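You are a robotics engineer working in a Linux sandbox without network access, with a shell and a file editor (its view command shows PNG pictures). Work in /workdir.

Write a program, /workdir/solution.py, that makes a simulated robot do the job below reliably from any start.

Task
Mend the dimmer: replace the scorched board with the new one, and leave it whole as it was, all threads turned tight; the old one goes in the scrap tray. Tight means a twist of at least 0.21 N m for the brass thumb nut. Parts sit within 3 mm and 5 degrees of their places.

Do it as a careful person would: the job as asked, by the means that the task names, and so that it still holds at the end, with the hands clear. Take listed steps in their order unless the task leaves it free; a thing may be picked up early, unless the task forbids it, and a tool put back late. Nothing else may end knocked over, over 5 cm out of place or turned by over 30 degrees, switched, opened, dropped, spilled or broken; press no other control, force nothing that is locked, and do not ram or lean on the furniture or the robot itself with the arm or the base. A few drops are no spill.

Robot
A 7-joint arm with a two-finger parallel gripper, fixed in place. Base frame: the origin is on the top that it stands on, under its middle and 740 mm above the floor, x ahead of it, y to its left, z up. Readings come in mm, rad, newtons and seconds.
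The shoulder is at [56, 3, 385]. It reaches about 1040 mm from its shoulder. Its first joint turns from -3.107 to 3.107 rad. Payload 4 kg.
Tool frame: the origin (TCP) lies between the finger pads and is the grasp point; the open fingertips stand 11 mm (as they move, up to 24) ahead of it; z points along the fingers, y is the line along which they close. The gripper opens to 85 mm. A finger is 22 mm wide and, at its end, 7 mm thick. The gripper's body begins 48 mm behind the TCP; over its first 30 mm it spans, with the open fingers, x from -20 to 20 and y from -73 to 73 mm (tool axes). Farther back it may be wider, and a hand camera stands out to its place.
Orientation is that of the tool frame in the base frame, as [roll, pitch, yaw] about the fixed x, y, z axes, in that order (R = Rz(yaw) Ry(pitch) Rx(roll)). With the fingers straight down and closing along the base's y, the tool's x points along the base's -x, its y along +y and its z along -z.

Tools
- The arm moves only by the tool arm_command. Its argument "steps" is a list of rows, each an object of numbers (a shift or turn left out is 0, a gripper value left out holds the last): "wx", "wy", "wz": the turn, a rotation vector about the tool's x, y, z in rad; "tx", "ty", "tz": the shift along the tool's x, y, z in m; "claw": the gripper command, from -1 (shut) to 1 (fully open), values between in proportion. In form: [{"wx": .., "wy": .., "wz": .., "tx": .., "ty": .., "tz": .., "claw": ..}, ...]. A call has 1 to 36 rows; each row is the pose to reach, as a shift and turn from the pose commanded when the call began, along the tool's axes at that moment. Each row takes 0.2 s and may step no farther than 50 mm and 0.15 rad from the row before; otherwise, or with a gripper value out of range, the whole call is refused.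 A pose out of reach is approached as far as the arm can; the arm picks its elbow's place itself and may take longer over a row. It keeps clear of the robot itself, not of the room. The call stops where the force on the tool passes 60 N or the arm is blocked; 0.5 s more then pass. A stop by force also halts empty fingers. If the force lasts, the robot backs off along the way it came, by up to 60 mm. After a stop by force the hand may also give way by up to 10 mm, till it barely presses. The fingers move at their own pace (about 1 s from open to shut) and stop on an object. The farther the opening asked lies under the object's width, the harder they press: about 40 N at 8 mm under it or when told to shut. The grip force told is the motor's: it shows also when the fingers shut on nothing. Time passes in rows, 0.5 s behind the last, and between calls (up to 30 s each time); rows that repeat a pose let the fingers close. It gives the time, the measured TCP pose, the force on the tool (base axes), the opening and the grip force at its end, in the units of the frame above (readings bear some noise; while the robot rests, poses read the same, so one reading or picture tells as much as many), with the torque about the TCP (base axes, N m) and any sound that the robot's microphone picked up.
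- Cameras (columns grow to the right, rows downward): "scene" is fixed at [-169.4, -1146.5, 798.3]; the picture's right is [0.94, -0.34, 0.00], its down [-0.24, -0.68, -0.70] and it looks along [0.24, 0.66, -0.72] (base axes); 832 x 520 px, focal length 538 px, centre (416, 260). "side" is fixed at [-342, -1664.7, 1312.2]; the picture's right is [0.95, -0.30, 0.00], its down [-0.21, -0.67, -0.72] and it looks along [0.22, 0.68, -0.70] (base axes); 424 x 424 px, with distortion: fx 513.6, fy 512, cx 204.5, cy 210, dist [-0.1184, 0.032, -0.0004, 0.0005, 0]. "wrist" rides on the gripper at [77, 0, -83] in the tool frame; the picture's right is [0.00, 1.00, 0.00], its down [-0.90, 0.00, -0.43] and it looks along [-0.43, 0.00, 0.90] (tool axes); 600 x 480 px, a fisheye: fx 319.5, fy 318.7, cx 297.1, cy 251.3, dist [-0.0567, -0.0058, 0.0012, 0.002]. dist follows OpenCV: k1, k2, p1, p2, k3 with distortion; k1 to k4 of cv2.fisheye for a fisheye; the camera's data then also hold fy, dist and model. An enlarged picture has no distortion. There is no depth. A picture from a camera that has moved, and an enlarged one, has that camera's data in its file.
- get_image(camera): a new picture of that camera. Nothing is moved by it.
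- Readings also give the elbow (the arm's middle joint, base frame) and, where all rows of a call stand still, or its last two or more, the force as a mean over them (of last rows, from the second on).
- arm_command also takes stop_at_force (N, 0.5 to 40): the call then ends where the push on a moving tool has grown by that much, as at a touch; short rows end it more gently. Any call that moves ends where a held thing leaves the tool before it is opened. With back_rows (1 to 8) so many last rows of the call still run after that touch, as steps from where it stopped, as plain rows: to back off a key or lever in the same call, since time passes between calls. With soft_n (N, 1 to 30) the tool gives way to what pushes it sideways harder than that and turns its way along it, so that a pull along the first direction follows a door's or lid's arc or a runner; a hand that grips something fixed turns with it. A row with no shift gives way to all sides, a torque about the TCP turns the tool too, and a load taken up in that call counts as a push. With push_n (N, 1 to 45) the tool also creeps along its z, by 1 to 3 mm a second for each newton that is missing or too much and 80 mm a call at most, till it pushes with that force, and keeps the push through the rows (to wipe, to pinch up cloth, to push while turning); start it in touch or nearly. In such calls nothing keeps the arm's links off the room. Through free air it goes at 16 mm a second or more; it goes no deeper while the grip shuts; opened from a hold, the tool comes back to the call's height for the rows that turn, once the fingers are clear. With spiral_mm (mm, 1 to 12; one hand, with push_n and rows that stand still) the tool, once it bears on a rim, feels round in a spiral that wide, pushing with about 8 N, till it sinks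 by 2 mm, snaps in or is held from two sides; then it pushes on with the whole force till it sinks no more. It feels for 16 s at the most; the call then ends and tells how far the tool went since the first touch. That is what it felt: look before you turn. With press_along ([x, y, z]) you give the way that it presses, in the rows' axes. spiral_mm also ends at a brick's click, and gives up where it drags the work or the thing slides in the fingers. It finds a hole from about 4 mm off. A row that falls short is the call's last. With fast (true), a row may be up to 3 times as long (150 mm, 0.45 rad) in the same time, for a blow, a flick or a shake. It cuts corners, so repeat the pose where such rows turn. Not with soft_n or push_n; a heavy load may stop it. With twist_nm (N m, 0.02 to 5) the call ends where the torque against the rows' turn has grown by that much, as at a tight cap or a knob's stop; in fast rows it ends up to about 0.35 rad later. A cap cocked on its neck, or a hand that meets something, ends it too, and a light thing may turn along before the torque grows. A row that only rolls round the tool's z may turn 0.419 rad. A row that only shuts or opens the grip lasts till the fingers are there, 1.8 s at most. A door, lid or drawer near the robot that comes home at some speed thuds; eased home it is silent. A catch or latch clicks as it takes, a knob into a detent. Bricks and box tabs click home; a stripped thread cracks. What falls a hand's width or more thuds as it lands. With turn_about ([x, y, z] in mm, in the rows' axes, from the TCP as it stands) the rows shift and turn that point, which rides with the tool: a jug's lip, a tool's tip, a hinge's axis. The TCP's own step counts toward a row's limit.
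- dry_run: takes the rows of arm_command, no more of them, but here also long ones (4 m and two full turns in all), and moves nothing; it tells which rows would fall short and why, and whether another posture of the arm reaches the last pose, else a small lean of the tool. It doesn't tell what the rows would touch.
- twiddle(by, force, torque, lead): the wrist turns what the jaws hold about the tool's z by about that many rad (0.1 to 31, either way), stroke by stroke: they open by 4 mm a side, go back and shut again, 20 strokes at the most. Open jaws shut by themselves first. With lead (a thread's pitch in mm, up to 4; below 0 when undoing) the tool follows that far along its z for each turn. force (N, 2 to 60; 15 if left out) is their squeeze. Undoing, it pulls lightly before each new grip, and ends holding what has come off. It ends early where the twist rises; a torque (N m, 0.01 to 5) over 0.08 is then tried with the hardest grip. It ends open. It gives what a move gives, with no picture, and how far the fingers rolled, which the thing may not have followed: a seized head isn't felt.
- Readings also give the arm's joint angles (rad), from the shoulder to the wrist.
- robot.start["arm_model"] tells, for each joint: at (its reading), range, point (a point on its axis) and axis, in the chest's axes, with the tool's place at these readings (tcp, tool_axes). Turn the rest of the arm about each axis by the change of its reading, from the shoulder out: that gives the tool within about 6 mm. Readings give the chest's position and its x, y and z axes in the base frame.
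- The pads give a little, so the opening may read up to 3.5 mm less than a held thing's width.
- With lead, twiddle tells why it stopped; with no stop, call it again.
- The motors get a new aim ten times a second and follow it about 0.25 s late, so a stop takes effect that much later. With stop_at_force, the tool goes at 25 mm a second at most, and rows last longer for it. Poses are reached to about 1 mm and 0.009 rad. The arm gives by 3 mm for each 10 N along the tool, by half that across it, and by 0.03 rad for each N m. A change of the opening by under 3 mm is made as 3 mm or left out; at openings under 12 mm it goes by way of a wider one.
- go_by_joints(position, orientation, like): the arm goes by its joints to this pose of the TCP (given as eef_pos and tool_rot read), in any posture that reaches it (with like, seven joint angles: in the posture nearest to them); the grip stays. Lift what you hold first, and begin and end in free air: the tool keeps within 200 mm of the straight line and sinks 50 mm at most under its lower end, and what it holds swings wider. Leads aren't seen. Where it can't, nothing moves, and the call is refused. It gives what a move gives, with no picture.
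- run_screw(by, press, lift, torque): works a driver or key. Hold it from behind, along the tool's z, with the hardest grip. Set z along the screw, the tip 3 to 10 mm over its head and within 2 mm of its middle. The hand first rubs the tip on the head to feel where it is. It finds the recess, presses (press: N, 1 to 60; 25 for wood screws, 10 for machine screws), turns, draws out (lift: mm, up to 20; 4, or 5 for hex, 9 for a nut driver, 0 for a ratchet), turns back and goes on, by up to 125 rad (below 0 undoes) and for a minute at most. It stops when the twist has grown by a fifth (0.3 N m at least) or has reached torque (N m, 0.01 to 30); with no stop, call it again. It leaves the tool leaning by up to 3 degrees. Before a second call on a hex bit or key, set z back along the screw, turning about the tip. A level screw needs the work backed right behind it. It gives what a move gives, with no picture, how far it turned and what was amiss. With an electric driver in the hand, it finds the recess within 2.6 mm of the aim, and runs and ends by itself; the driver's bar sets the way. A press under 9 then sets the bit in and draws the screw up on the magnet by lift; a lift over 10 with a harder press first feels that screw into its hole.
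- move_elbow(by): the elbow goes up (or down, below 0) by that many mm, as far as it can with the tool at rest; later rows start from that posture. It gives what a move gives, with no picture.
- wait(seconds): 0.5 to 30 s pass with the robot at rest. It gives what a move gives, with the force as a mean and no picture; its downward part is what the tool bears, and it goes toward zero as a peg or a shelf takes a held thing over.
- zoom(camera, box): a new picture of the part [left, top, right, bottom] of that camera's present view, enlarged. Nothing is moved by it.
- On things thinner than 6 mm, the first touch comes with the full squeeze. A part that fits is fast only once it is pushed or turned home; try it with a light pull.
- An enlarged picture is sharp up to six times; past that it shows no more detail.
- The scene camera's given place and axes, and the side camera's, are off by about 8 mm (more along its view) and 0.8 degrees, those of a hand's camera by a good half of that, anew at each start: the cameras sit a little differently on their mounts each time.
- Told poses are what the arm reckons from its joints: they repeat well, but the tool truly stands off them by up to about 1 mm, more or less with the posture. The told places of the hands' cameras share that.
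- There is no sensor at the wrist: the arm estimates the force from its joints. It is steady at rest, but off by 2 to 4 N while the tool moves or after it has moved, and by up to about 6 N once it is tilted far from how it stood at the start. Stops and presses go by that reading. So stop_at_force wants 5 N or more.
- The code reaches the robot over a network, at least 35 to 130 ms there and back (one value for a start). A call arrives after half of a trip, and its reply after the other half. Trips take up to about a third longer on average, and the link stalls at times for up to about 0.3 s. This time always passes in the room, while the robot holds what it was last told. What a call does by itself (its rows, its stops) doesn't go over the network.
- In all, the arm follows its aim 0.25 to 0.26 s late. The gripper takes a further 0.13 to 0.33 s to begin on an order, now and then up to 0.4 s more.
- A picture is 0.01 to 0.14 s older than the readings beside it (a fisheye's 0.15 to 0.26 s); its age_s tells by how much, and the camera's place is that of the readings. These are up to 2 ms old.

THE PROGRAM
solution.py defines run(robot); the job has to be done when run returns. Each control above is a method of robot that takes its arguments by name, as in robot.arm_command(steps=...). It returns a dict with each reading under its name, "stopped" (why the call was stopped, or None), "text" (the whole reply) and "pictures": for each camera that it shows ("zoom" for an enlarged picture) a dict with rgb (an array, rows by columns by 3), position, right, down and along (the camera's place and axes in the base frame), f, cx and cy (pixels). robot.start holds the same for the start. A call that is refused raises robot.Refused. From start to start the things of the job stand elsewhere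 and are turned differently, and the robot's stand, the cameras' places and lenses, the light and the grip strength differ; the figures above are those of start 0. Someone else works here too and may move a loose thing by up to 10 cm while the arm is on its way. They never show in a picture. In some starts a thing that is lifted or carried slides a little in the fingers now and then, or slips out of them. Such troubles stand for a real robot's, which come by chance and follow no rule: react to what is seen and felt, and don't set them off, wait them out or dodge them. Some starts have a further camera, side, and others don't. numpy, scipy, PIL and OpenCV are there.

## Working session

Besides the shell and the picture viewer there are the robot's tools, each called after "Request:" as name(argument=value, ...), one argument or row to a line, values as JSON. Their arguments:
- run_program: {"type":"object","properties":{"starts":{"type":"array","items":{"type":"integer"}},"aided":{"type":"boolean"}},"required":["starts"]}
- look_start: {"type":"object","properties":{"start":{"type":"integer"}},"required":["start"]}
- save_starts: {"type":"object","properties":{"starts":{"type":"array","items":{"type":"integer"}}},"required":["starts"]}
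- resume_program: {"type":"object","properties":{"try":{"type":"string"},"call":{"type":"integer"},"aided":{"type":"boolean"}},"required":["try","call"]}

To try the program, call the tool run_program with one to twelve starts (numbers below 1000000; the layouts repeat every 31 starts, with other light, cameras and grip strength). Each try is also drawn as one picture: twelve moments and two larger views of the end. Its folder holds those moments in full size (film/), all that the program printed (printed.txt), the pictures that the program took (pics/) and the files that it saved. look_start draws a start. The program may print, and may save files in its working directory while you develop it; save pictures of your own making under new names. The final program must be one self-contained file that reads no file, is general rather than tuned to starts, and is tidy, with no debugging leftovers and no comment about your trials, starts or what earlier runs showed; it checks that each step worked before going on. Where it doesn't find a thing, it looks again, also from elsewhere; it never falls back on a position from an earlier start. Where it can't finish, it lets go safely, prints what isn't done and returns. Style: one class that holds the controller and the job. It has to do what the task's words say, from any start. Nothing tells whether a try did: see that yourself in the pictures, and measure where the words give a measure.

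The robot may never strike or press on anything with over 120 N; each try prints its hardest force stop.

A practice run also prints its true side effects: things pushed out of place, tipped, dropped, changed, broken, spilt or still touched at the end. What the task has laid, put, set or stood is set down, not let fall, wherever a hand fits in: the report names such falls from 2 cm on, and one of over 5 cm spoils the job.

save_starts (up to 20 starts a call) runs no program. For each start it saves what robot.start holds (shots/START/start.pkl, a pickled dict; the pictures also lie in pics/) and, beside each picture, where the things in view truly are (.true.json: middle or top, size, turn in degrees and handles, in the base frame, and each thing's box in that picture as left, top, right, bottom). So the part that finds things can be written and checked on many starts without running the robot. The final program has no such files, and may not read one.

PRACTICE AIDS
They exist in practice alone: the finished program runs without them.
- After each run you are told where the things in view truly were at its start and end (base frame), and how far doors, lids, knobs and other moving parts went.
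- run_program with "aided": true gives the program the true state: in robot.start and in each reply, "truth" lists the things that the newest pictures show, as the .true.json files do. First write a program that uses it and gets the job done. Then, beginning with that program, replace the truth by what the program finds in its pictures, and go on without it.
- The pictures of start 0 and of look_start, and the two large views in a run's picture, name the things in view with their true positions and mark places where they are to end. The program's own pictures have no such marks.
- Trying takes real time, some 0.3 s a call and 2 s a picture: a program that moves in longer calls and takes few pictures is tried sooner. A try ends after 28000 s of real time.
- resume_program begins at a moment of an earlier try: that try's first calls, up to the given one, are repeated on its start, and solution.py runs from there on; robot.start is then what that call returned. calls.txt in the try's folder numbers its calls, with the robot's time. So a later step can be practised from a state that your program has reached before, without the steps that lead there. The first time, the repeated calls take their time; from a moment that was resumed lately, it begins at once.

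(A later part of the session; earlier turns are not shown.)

View /workdir/v/m0.png

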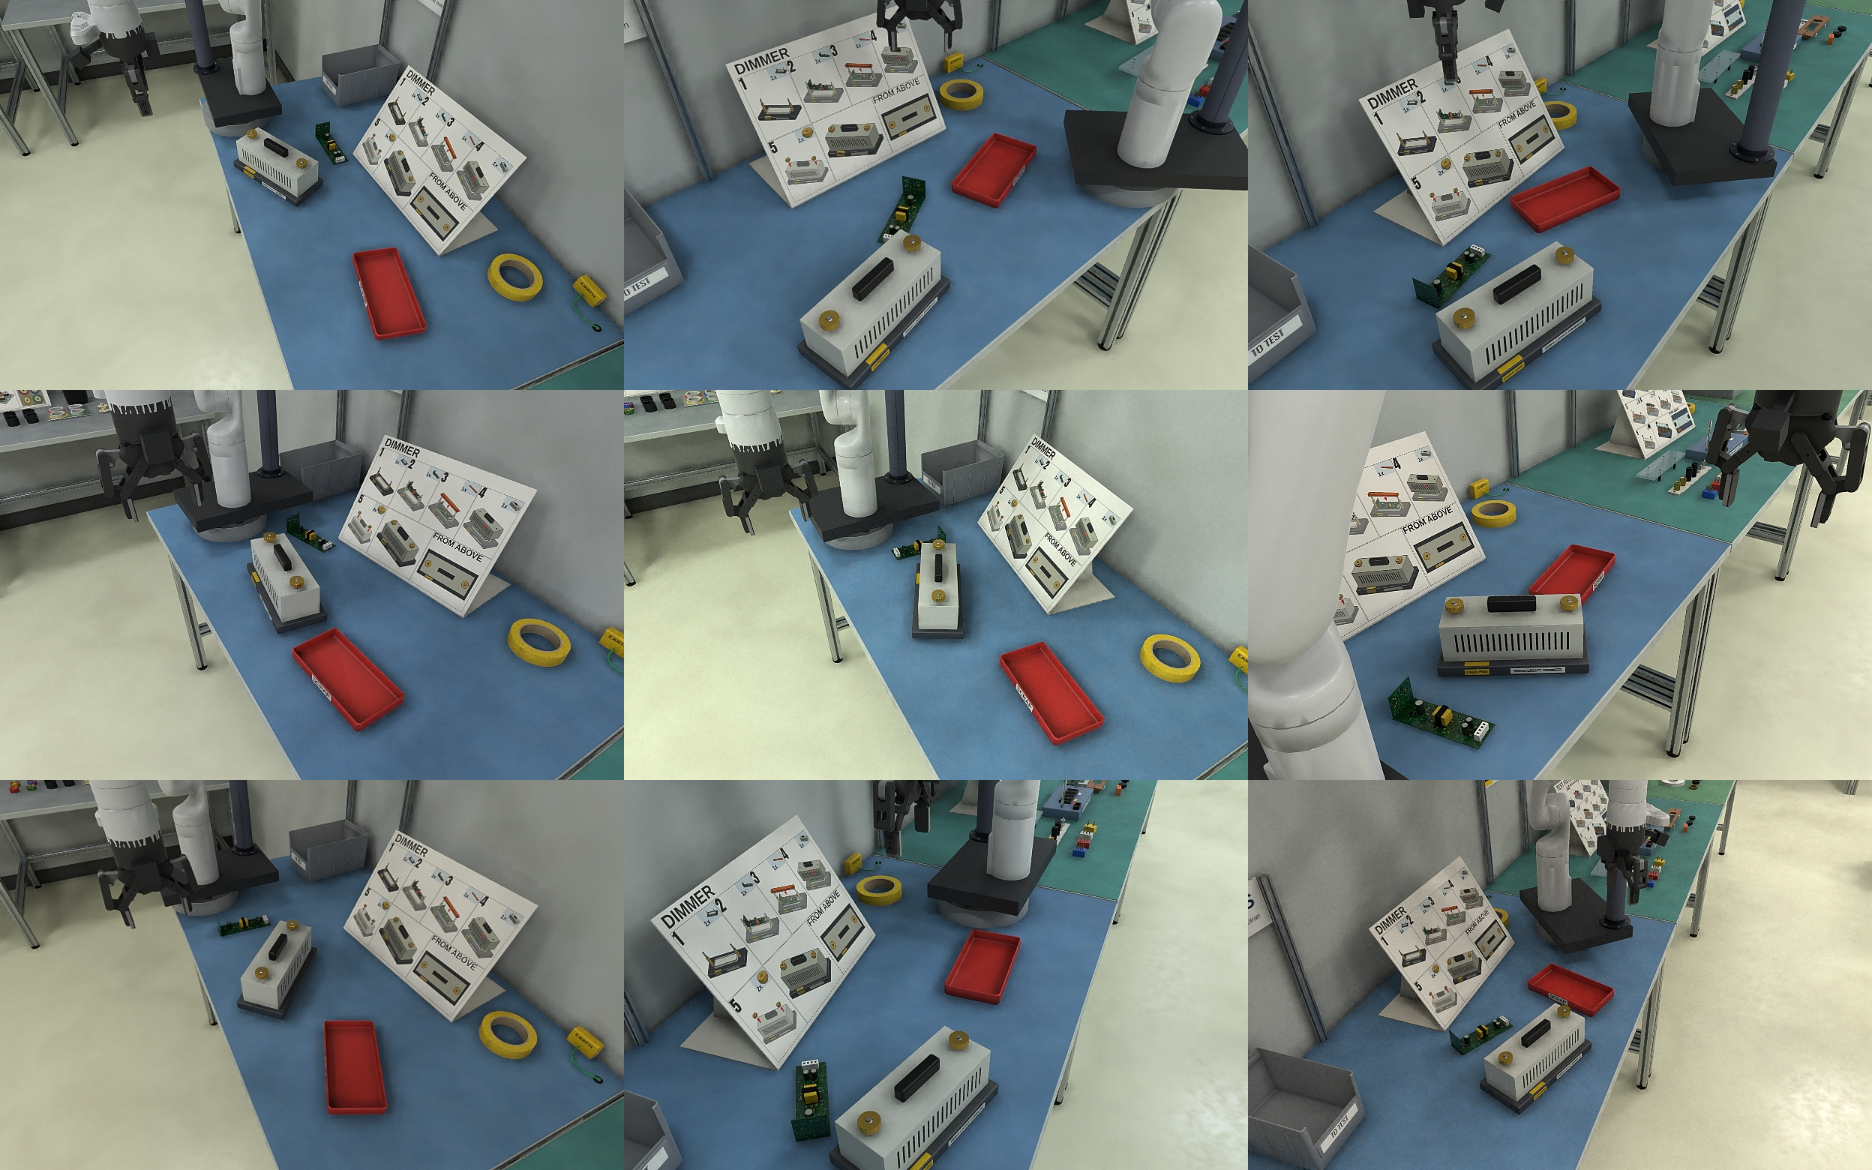

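View /workdir/v/m9.png

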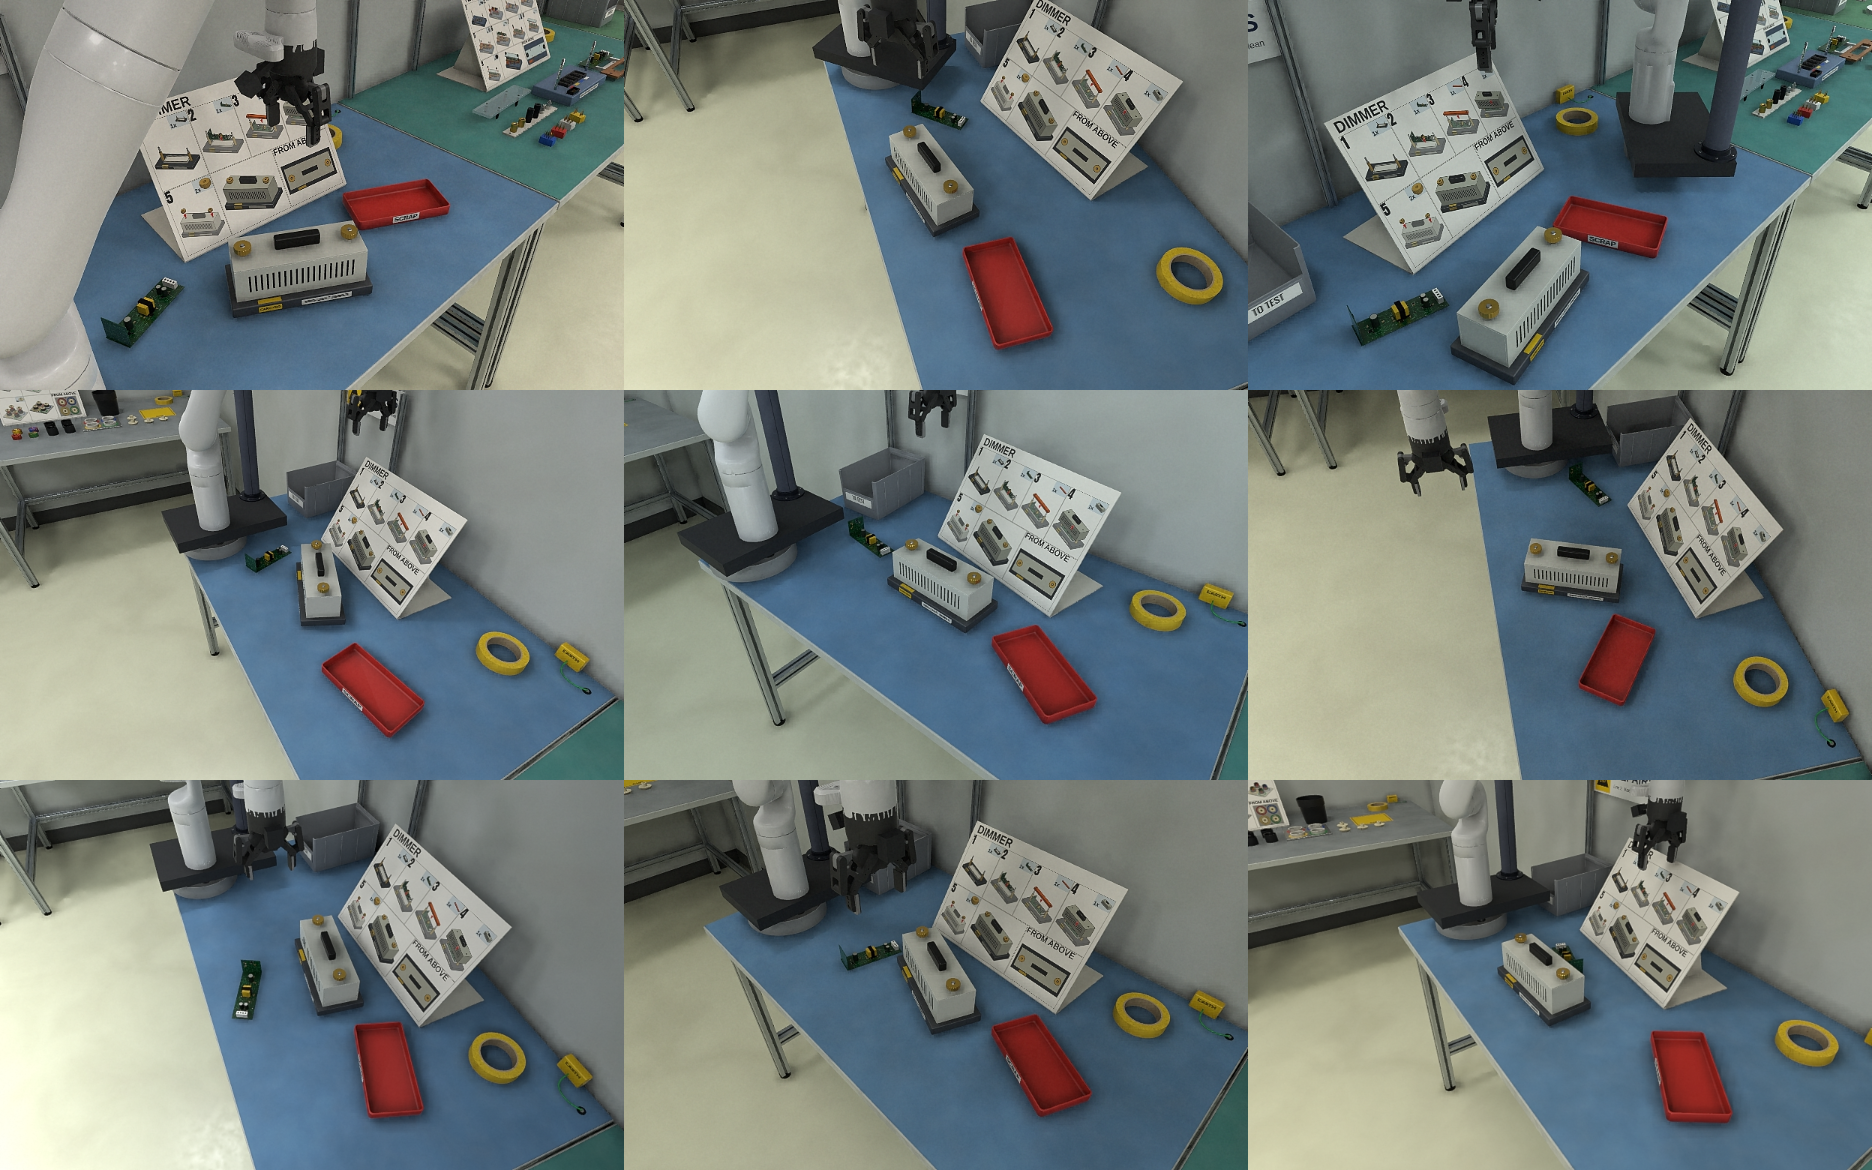

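View /workdir/v/m18.png

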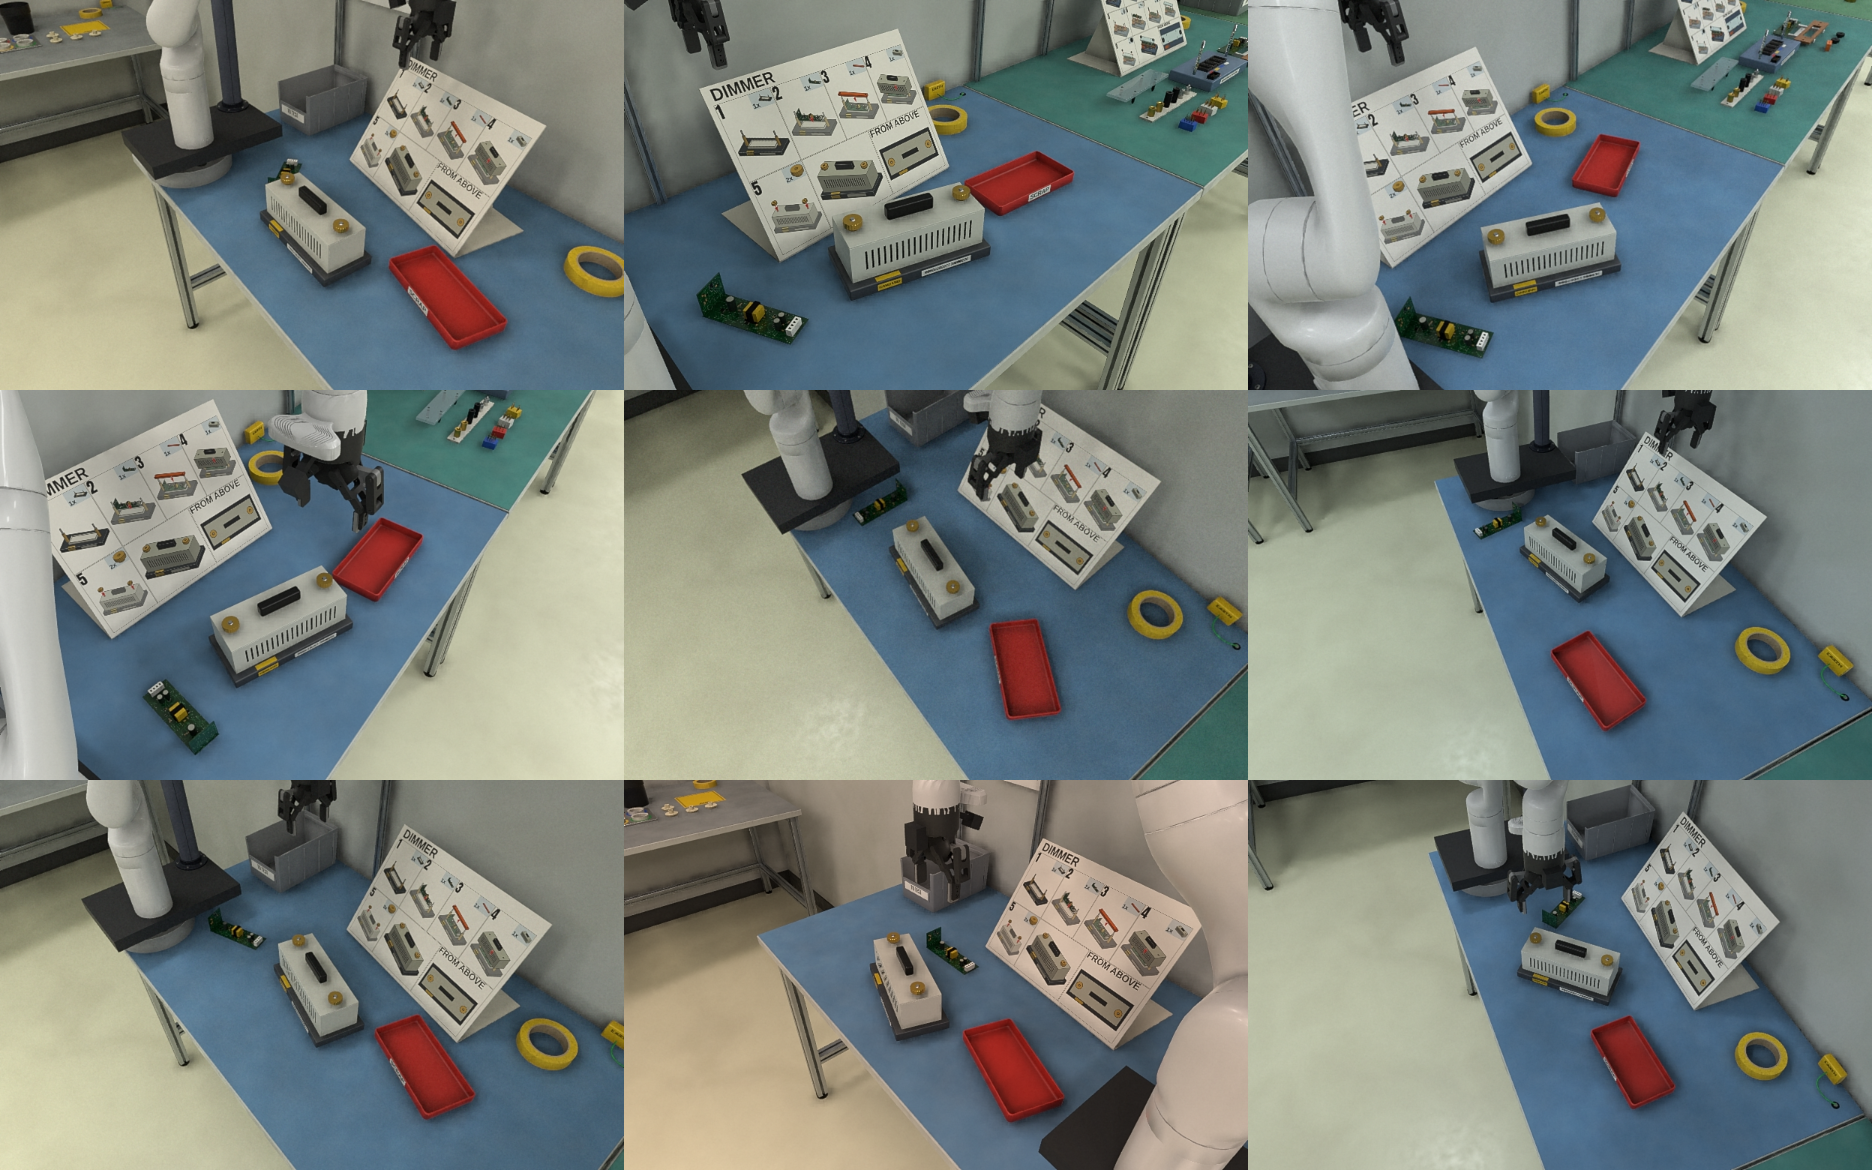

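View /workdir/v/m27.png

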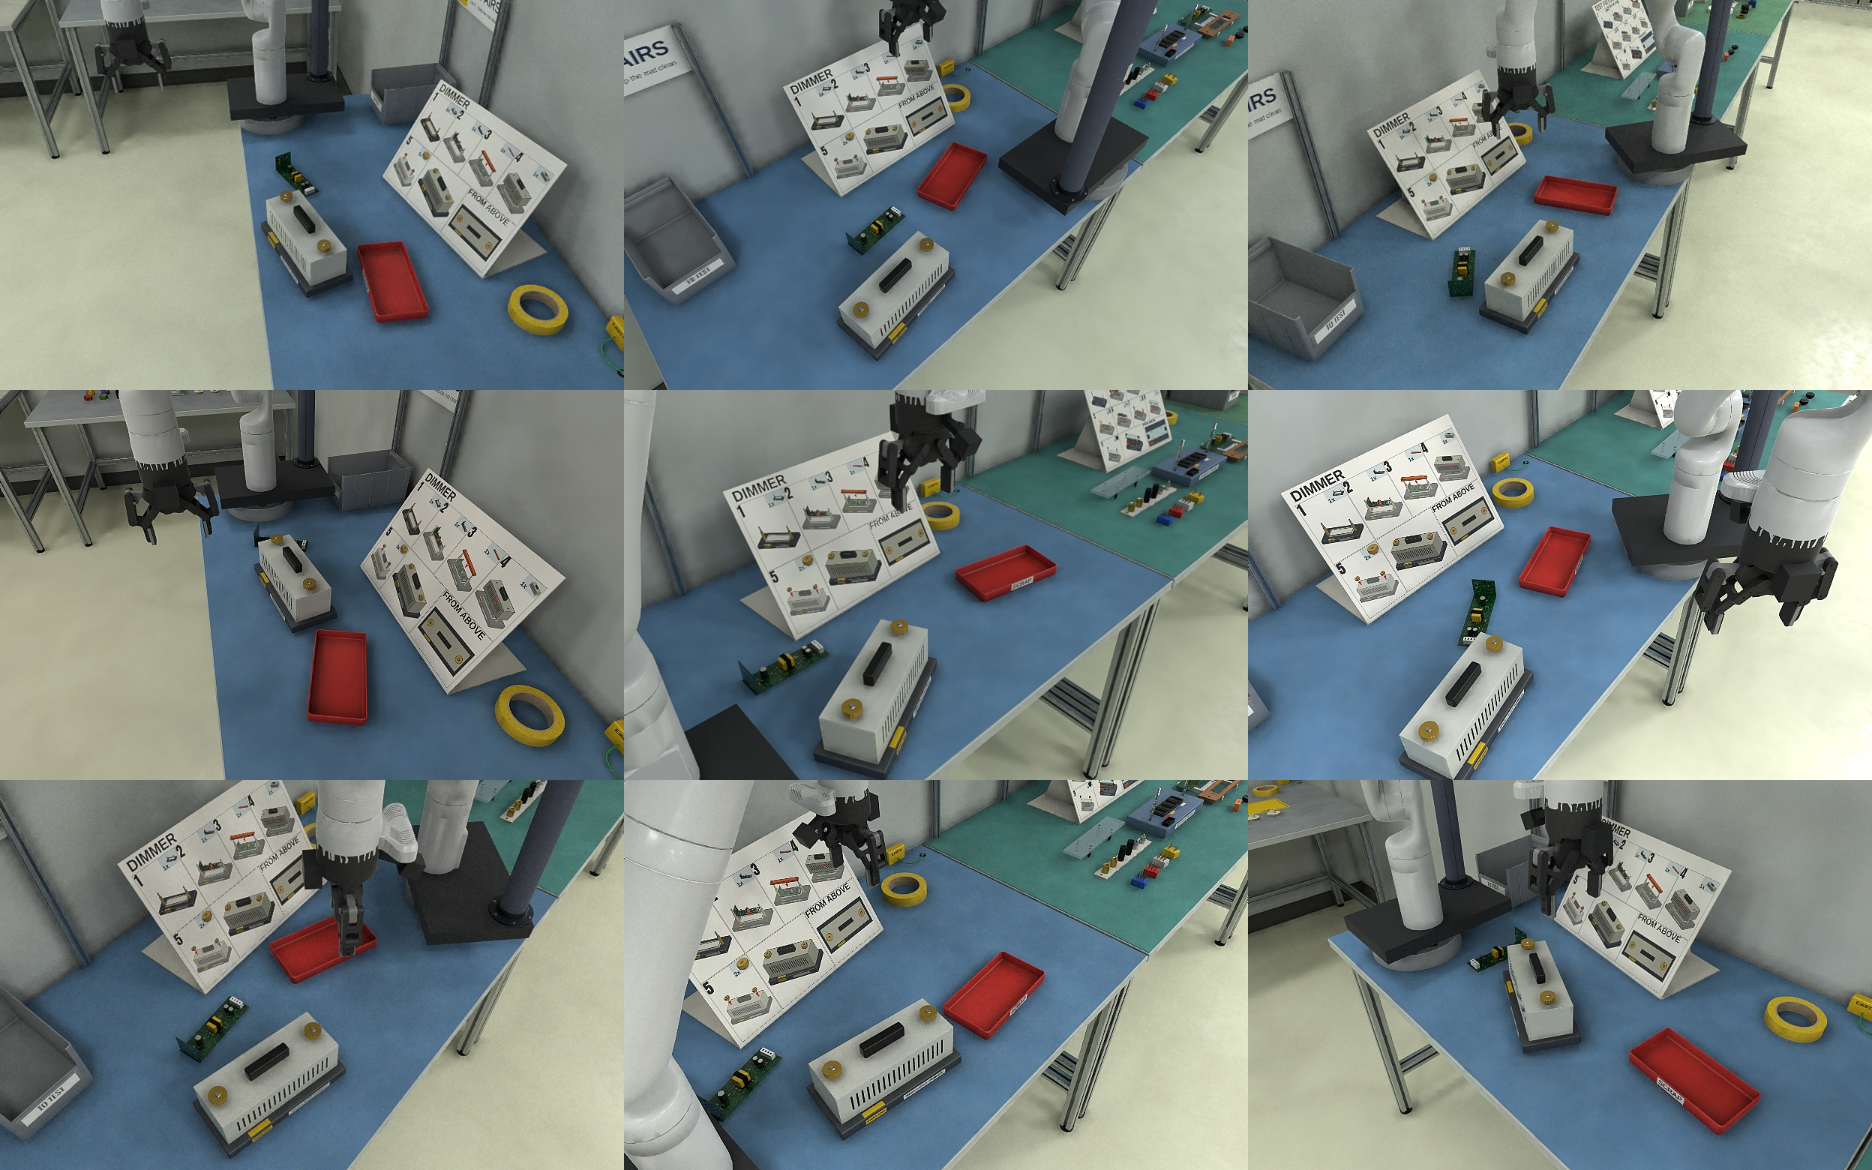

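```bash
cd /workdir; cat > solution.py <<'EOF'
import numpy as np
def run(robot):
    print([k for k in dir(robot) if not k.startswith('_')])
    print(robot.start.get('truth'))
    for box in [[100,30,440,350],[110,100,230,230],[200,80,320,200],[270,60,390,180],[330,50,440,170],[135,215,255,325],[220,180,340,290],[320,140,440,260],[85,350,255,470],[270,235,500,410]]:
        r=robot.zoom(camera='scene',box=box)
        print(r['text'], {k:(v.shape if k=='rgb' else v) for k,v in r['pictures']['zoom'].items()})
    r=robot.get_image(camera='wrist')
    print(r.keys(), r['text'])
EOF
```

```text
(no output)
```

Request:
run_program(
  starts=[19],
  aided=true,
)

```text
start 19: the program ran to its end; ended at 1 s after 11 calls; force stops 0; side effects: none; picture: runs/003_start19/film.png
truly, at the start (base frame, mm): dimmer chassis middle [511.0, 95.0, 57.0], turned -17.0 degrees; new board middle [252.0, 146.0, 24.0], turned -63.0 degrees; vented cover middle [510.0, 95.0, 72.0], turned -17.0 degrees; brass thumb nut middle [421.0, 123.0, 103.0], turned -17.0 degrees; brass thumb nut middle [600.0, 67.0, 103.0], turned -17.0 degrees; scrap top [817.0, 106.0, 4.0], turned -6.0 degrees; leaflet middle [545.0, 336.0, 133.0], turned 3.0 degrees; parts bin middle [35.0, 406.0, 63.0], turned 3.0 degrees
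truly, at the end (base frame, mm): dimmer chassis middle [511.0, 95.0, 57.0], turned -17.0 degrees; new board middle [252.0, 146.0, 24.0], turned -63.0 degrees; vented cover middle [510.0, 95.0, 72.0], turned -17.0 degrees; brass thumb nut middle [421.0, 123.0, 103.0], turned -17.0 degrees; brass thumb nut middle [600.0, 67.0, 103.0], turned -17.0 degrees; scrap top [817.0, 106.0, 4.0], turned -6.0 degrees; leaflet middle [545.0, 336.0, 133.0], turned 3.0 degrees; parts bin middle [35.0, 406.0, 63.0], turned 3.0 degrees
 3)}
4.33 times; it has an f, cx and cy of its own {'position': array([  53.6, -424.5,  618.8]), 'right': array([ 0.7171, -0.697 ,  0.    ]), 'down': array([-0.3931, -0.4044, -0.8258]), 'along': array([ 0.5756,  0.5921, -0.564 ]), 'f': 3095.5, 'cx': 1092.0, 'cy': 780.0, 'age_s': 0.082, 'rgb': (520, 832, 3)}
4.33 times; it has an f, cx and cy of its own {'position': array([  53.6, -424.5,  618.8]), 'right': array([ 0.7171, -0.697 ,  0.    ]), 'down': array([-0.3931, -0.4044, -0.8258]), 'along': array([ 0.5756,  0.5921, -0.564 ]), 'f': 3095.5, 'cx': 788.7, 'cy': 866.7, 'age_s': 0.075, 'rgb': (520, 832, 3)}
4.33 times; it has an f, cx and cy of its own {'position': array([  53.6, -424.5,  618.8]), 'right': array([ 0.7171, -0.697 ,  0.    ]), 'down': array([-0.3931, -0.4044, -0.8258]), 'along': array([ 0.5756,  0.5921, -0.564 ]), 'f': 3095.5, 'cx': 550.3, 'cy': 910.0, 'age_s': 0.059, 'rgb': (520, 832, 3)}
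4.73 times; it has an f, cx and cy of its own {'position': array([  53.6, -424.5,  618.8]), 'right': array([ 0.7171, -0.697 ,  0.    ]), 'down': array([-0.3931, -0.4044, -0.8258]), 'along': array([ 0.5756,  0.5921, -0.564 ]), 'f': 3376.9, 'cx': 1460.7, 'cy': 212.7, 'age_s': 0.052, 'rgb': (520, 832, 3)}
4.73 times; it has an f, cx and cy of its own {'position': array([  53.6, -424.5,  618.8]), 'right': array([ 0.7171, -0.697 ,  0.    ]), 'down': array([-0.3931, -0.4044, -0.8258]), 'along': array([ 0.5756,  0.5921, -0.564 ]), 'f': 3376.9, 'cx': 1058.9, 'cy': 378.2, 'age_s': 0.055, 'rgb': (520, 832, 3)}
4.33 times; it has an f, cx and cy of its own {'position': array([  53.6, -424.5,  618.8]), 'right': array([ 0.7171, -0.697 ,  0.    ]), 'down': array([-0.3931, -0.4044, -0.8258]), 'along': array([ 0.5756,  0.5921, -0.564 ]), 'f': 3095.5, 'cx': 572.0, 'cy': 520.0, 'age_s': 0.058, 'rgb': (520, 832, 3)}
4.33 times; it has an f, cx and cy of its own {'position': array([  53.6, -424.5,  618.8]), 'right': array([ 0.7171, -0.697 ,  0.    ]), 'down': array([-0.3931, -0.4044, -0.8258]), 'along': array([ 0.5756,  0.5921, -0.564 ]), 'f': 3095.5, 'cx': 1482.0, 'cy': -390.0, 'age_s': 0.062, 'rgb': (520, 832, 3)}
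2.97 times; it has an f, cx and cy of its own {'position': array([  53.6, -424.5,  618.8]), 'right': array([ 0.7171, -0.697 ,  0.    ]), 'down': array([-0.3931, -0.4044, -0.8258]), 'along': array([ 0.5756,  0.5921, -0.564 ]), 'f': 2122.6, 'cx': 508.1, 'cy': 74.3, 'age_s': 0.055, 'rgb': (520, 832, 3)}
dict_keys(['stopped', 'text', 'taken', 'truth', 'pictures']) taken
```

```bash
cd /workdir; ls -R runs/003_start19; head -c 2500 runs/003_start19/printed.txt; cat runs/003_start19/calls.txt; python3 -c "
import cv2,glob,numpy as np
f=sorted(glob.glob('runs/003_start19/pics/*zoom*.png'));print(f)
im=[cv2.imread(x) for x in f]
cv2.imwrite('v/a.png',np.vstack([np.hstack(im[1:3]),np.hstack(im[3:5]),np.hstack(im[5:7])]))
cv2.imwrite('v/b.png',np.vstack([np.hstack([im[0],im[7]]),np.hstack(im[8:10])]))
"
```

```text
runs/003_start19:
calls.txt
film
film.png
pics
printed.txt
solution.py

runs/003_start19/film:
00_0s.png
01_0s.png
02_0s.png
03_0s.png
04_0s.png
05_0s.png
06_1s.png
07_1s.png
08_1s.png
09_1s.png
10_1s.png
11_1s.png

runs/003_start19/pics:
000_scene.json
000_scene.png
000_side.json
000_side.png
000_wrist.json
000_wrist.png
001_zoom.json
001_zoom.png
002_zoom.json
002_zoom.png
003_zoom.json
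003_zoom.png
004_zoom.json
004_zoom.png
005_zoom.json
005_zoom.png
006_zoom.json
006_zoom.png
007_zoom.json
007_zoom.png
008_zoom.json
008_zoom.png
009_zoom.json
009_zoom.png
010_zoom.json
010_zoom.png
011_wrist.json
011_wrist.png
['Refused', 'start']
[{'name': 'dimmer chassis', 'centre': [511.0, 95.0, 57.0], 'size': [250.0, 116.0, 113.0], 'yaw': -17.0, 'tilt': 0, 'foot_top_z': [0.0, 113.0]}, {'name': 'new board', 'centre': [252.0, 146.0, 24.0], 'size': [150.0, 50.0, 49.0], 'yaw': -63.0, 'tilt': 0, 'foot_top_z': [0.0, 49.0]}, {'name': 'vented cover', 'centre': [510.0, 95.0, 72.0], 'size': [230.0, 86.0, 95.0], 'yaw': -17.0, 'tilt': 0, 'foot_top_z': [24.0, 119.0]}, {'name': 'brass thumb nut', 'centre': [421.0, 123.0, 103.0], 'size': [30.0, 30.0, 16.0], 'yaw': -17.0, 'tilt': 0, 'foot_top_z': [95.0, 111.0]}, {'name': 'brass thumb nut', 'centre': [600.0, 67.0, 103.0], 'size': [30.0, 30.0, 16.0], 'yaw': -17.0, 'tilt': 0, 'foot_top_z': [95.0, 111.0]}, {'name': 'scrap', 'top': [817.0, 106.0, 4.0], 'size': [204.0, 104.0], 'yaw': -6.0}, {'name': 'leaflet', 'centre': [545.0, 336.0, 133.0], 'size': [420.0, 193.0, 265.0], 'yaw': 3.0, 'tilt': 0, 'foot_top_z': [0.0, 265.0]}, {'name': 'parts bin', 'centre': [35.0, 406.0, 63.0], 'size': [150.0, 235.0, 125.0], 'yaw': 3.0, 'tilt': 0, 'foot_top_z': [0.0, 125.0], 'handles': [[41.0, 292.0, 65.0]]}]
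1.63 times; it has an f, cx and cy of its own {'position': array([  53.6, -424.5,  618.8]), 'right': array([ 0.7171, -0.697 ,  0.    ]), 'down': array([-0.3931, -0.4044, -0.8258]), 'along': array([ 0.5756,  0.5921, -0.564 ]), 'f': 1160.8, 'cx': 653.2, 'cy': 373.8, 'age_s': 0.095, 'rgb': (520, 832, 3)}
4.00 times; it has an f, cx and cy of its own {'position': array([  53.6, -424.5,  618.8]), 'right': array([ 0.7171, -0.697 ,  0.    ]), 'down': array([-0.3931, -0.4044, -0.8258]), 'along': array([ 0.5756,  0.5921, -0.564 ]), 'f': 2857.4, 'cx': 1400.0, 'cy': 640.0, 'age_s': 0.089, 'rgb': (520, 832, 3)}
4.33 times; it has an f, cx and cy of its own {'position': array([  53.6, -424.5,  618.8]), 'right': array([ 0.7171, -0.697 ,  0.    ]), 'down': array([-0.3931, -0.4044, -0.8258]), 'along': array([ 0.5756,  0.5921, -0.564 ]), 'f': 3095.5, 'cx': 1092.0, 'cy': 780.0, 'age_s': 0.082, 'rgb': (520, 832, 3)}
4.33 times; it has an f, cx and cy of its own {'position': array([  53.6, -424.5,  618.8]), 'right': array([ 0.7171, -0.697 ,  0.    ]), 'down': array([-0.3931, -0.4044, -0.8258]), 'along': array([ 0.5756,  0.5921, -0.564 ]), 'f': 3095.5, 'cx': 788.7, 'cy': 866.7, 'age_s': 0.075, 'rgb': (520, 832, 3)}
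4.33 times; it has an f, cx and cy of its own {'position': array([  53.6, -424.5,  618.8]), 'right': array([ 0.7171, -0.697 ,  0.    ]), 'down': array([-0.3931, -0.40441 0.1 s zoom
2 0.1 s zoom
3 0.2 s zoom
4 0.3 s zoom
5 0.3 s zoom
6 0.4 s zoom
7 0.4 s zoom
8 0.5 s zoom
9 0.6 s zoom
10 0.6 s zoom
11 0.7 s get_image
['runs/003_start19/pics/001_zoom.png', 'runs/003_start19/pics/002_zoom.png', 'runs/003_start19/pics/003_zoom.png', 'runs/003_start19/pics/004_zoom.png', 'runs/003_start19/pics/005_zoom.png', 'runs/003_start19/pics/006_zoom.png', 'runs/003_start19/pics/007_zoom.png', 'runs/003_start19/pics/008_zoom.png', 'runs/003_start19/pics/009_zoom.png', 'runs/003_start19/pics/010_zoom.png']
```

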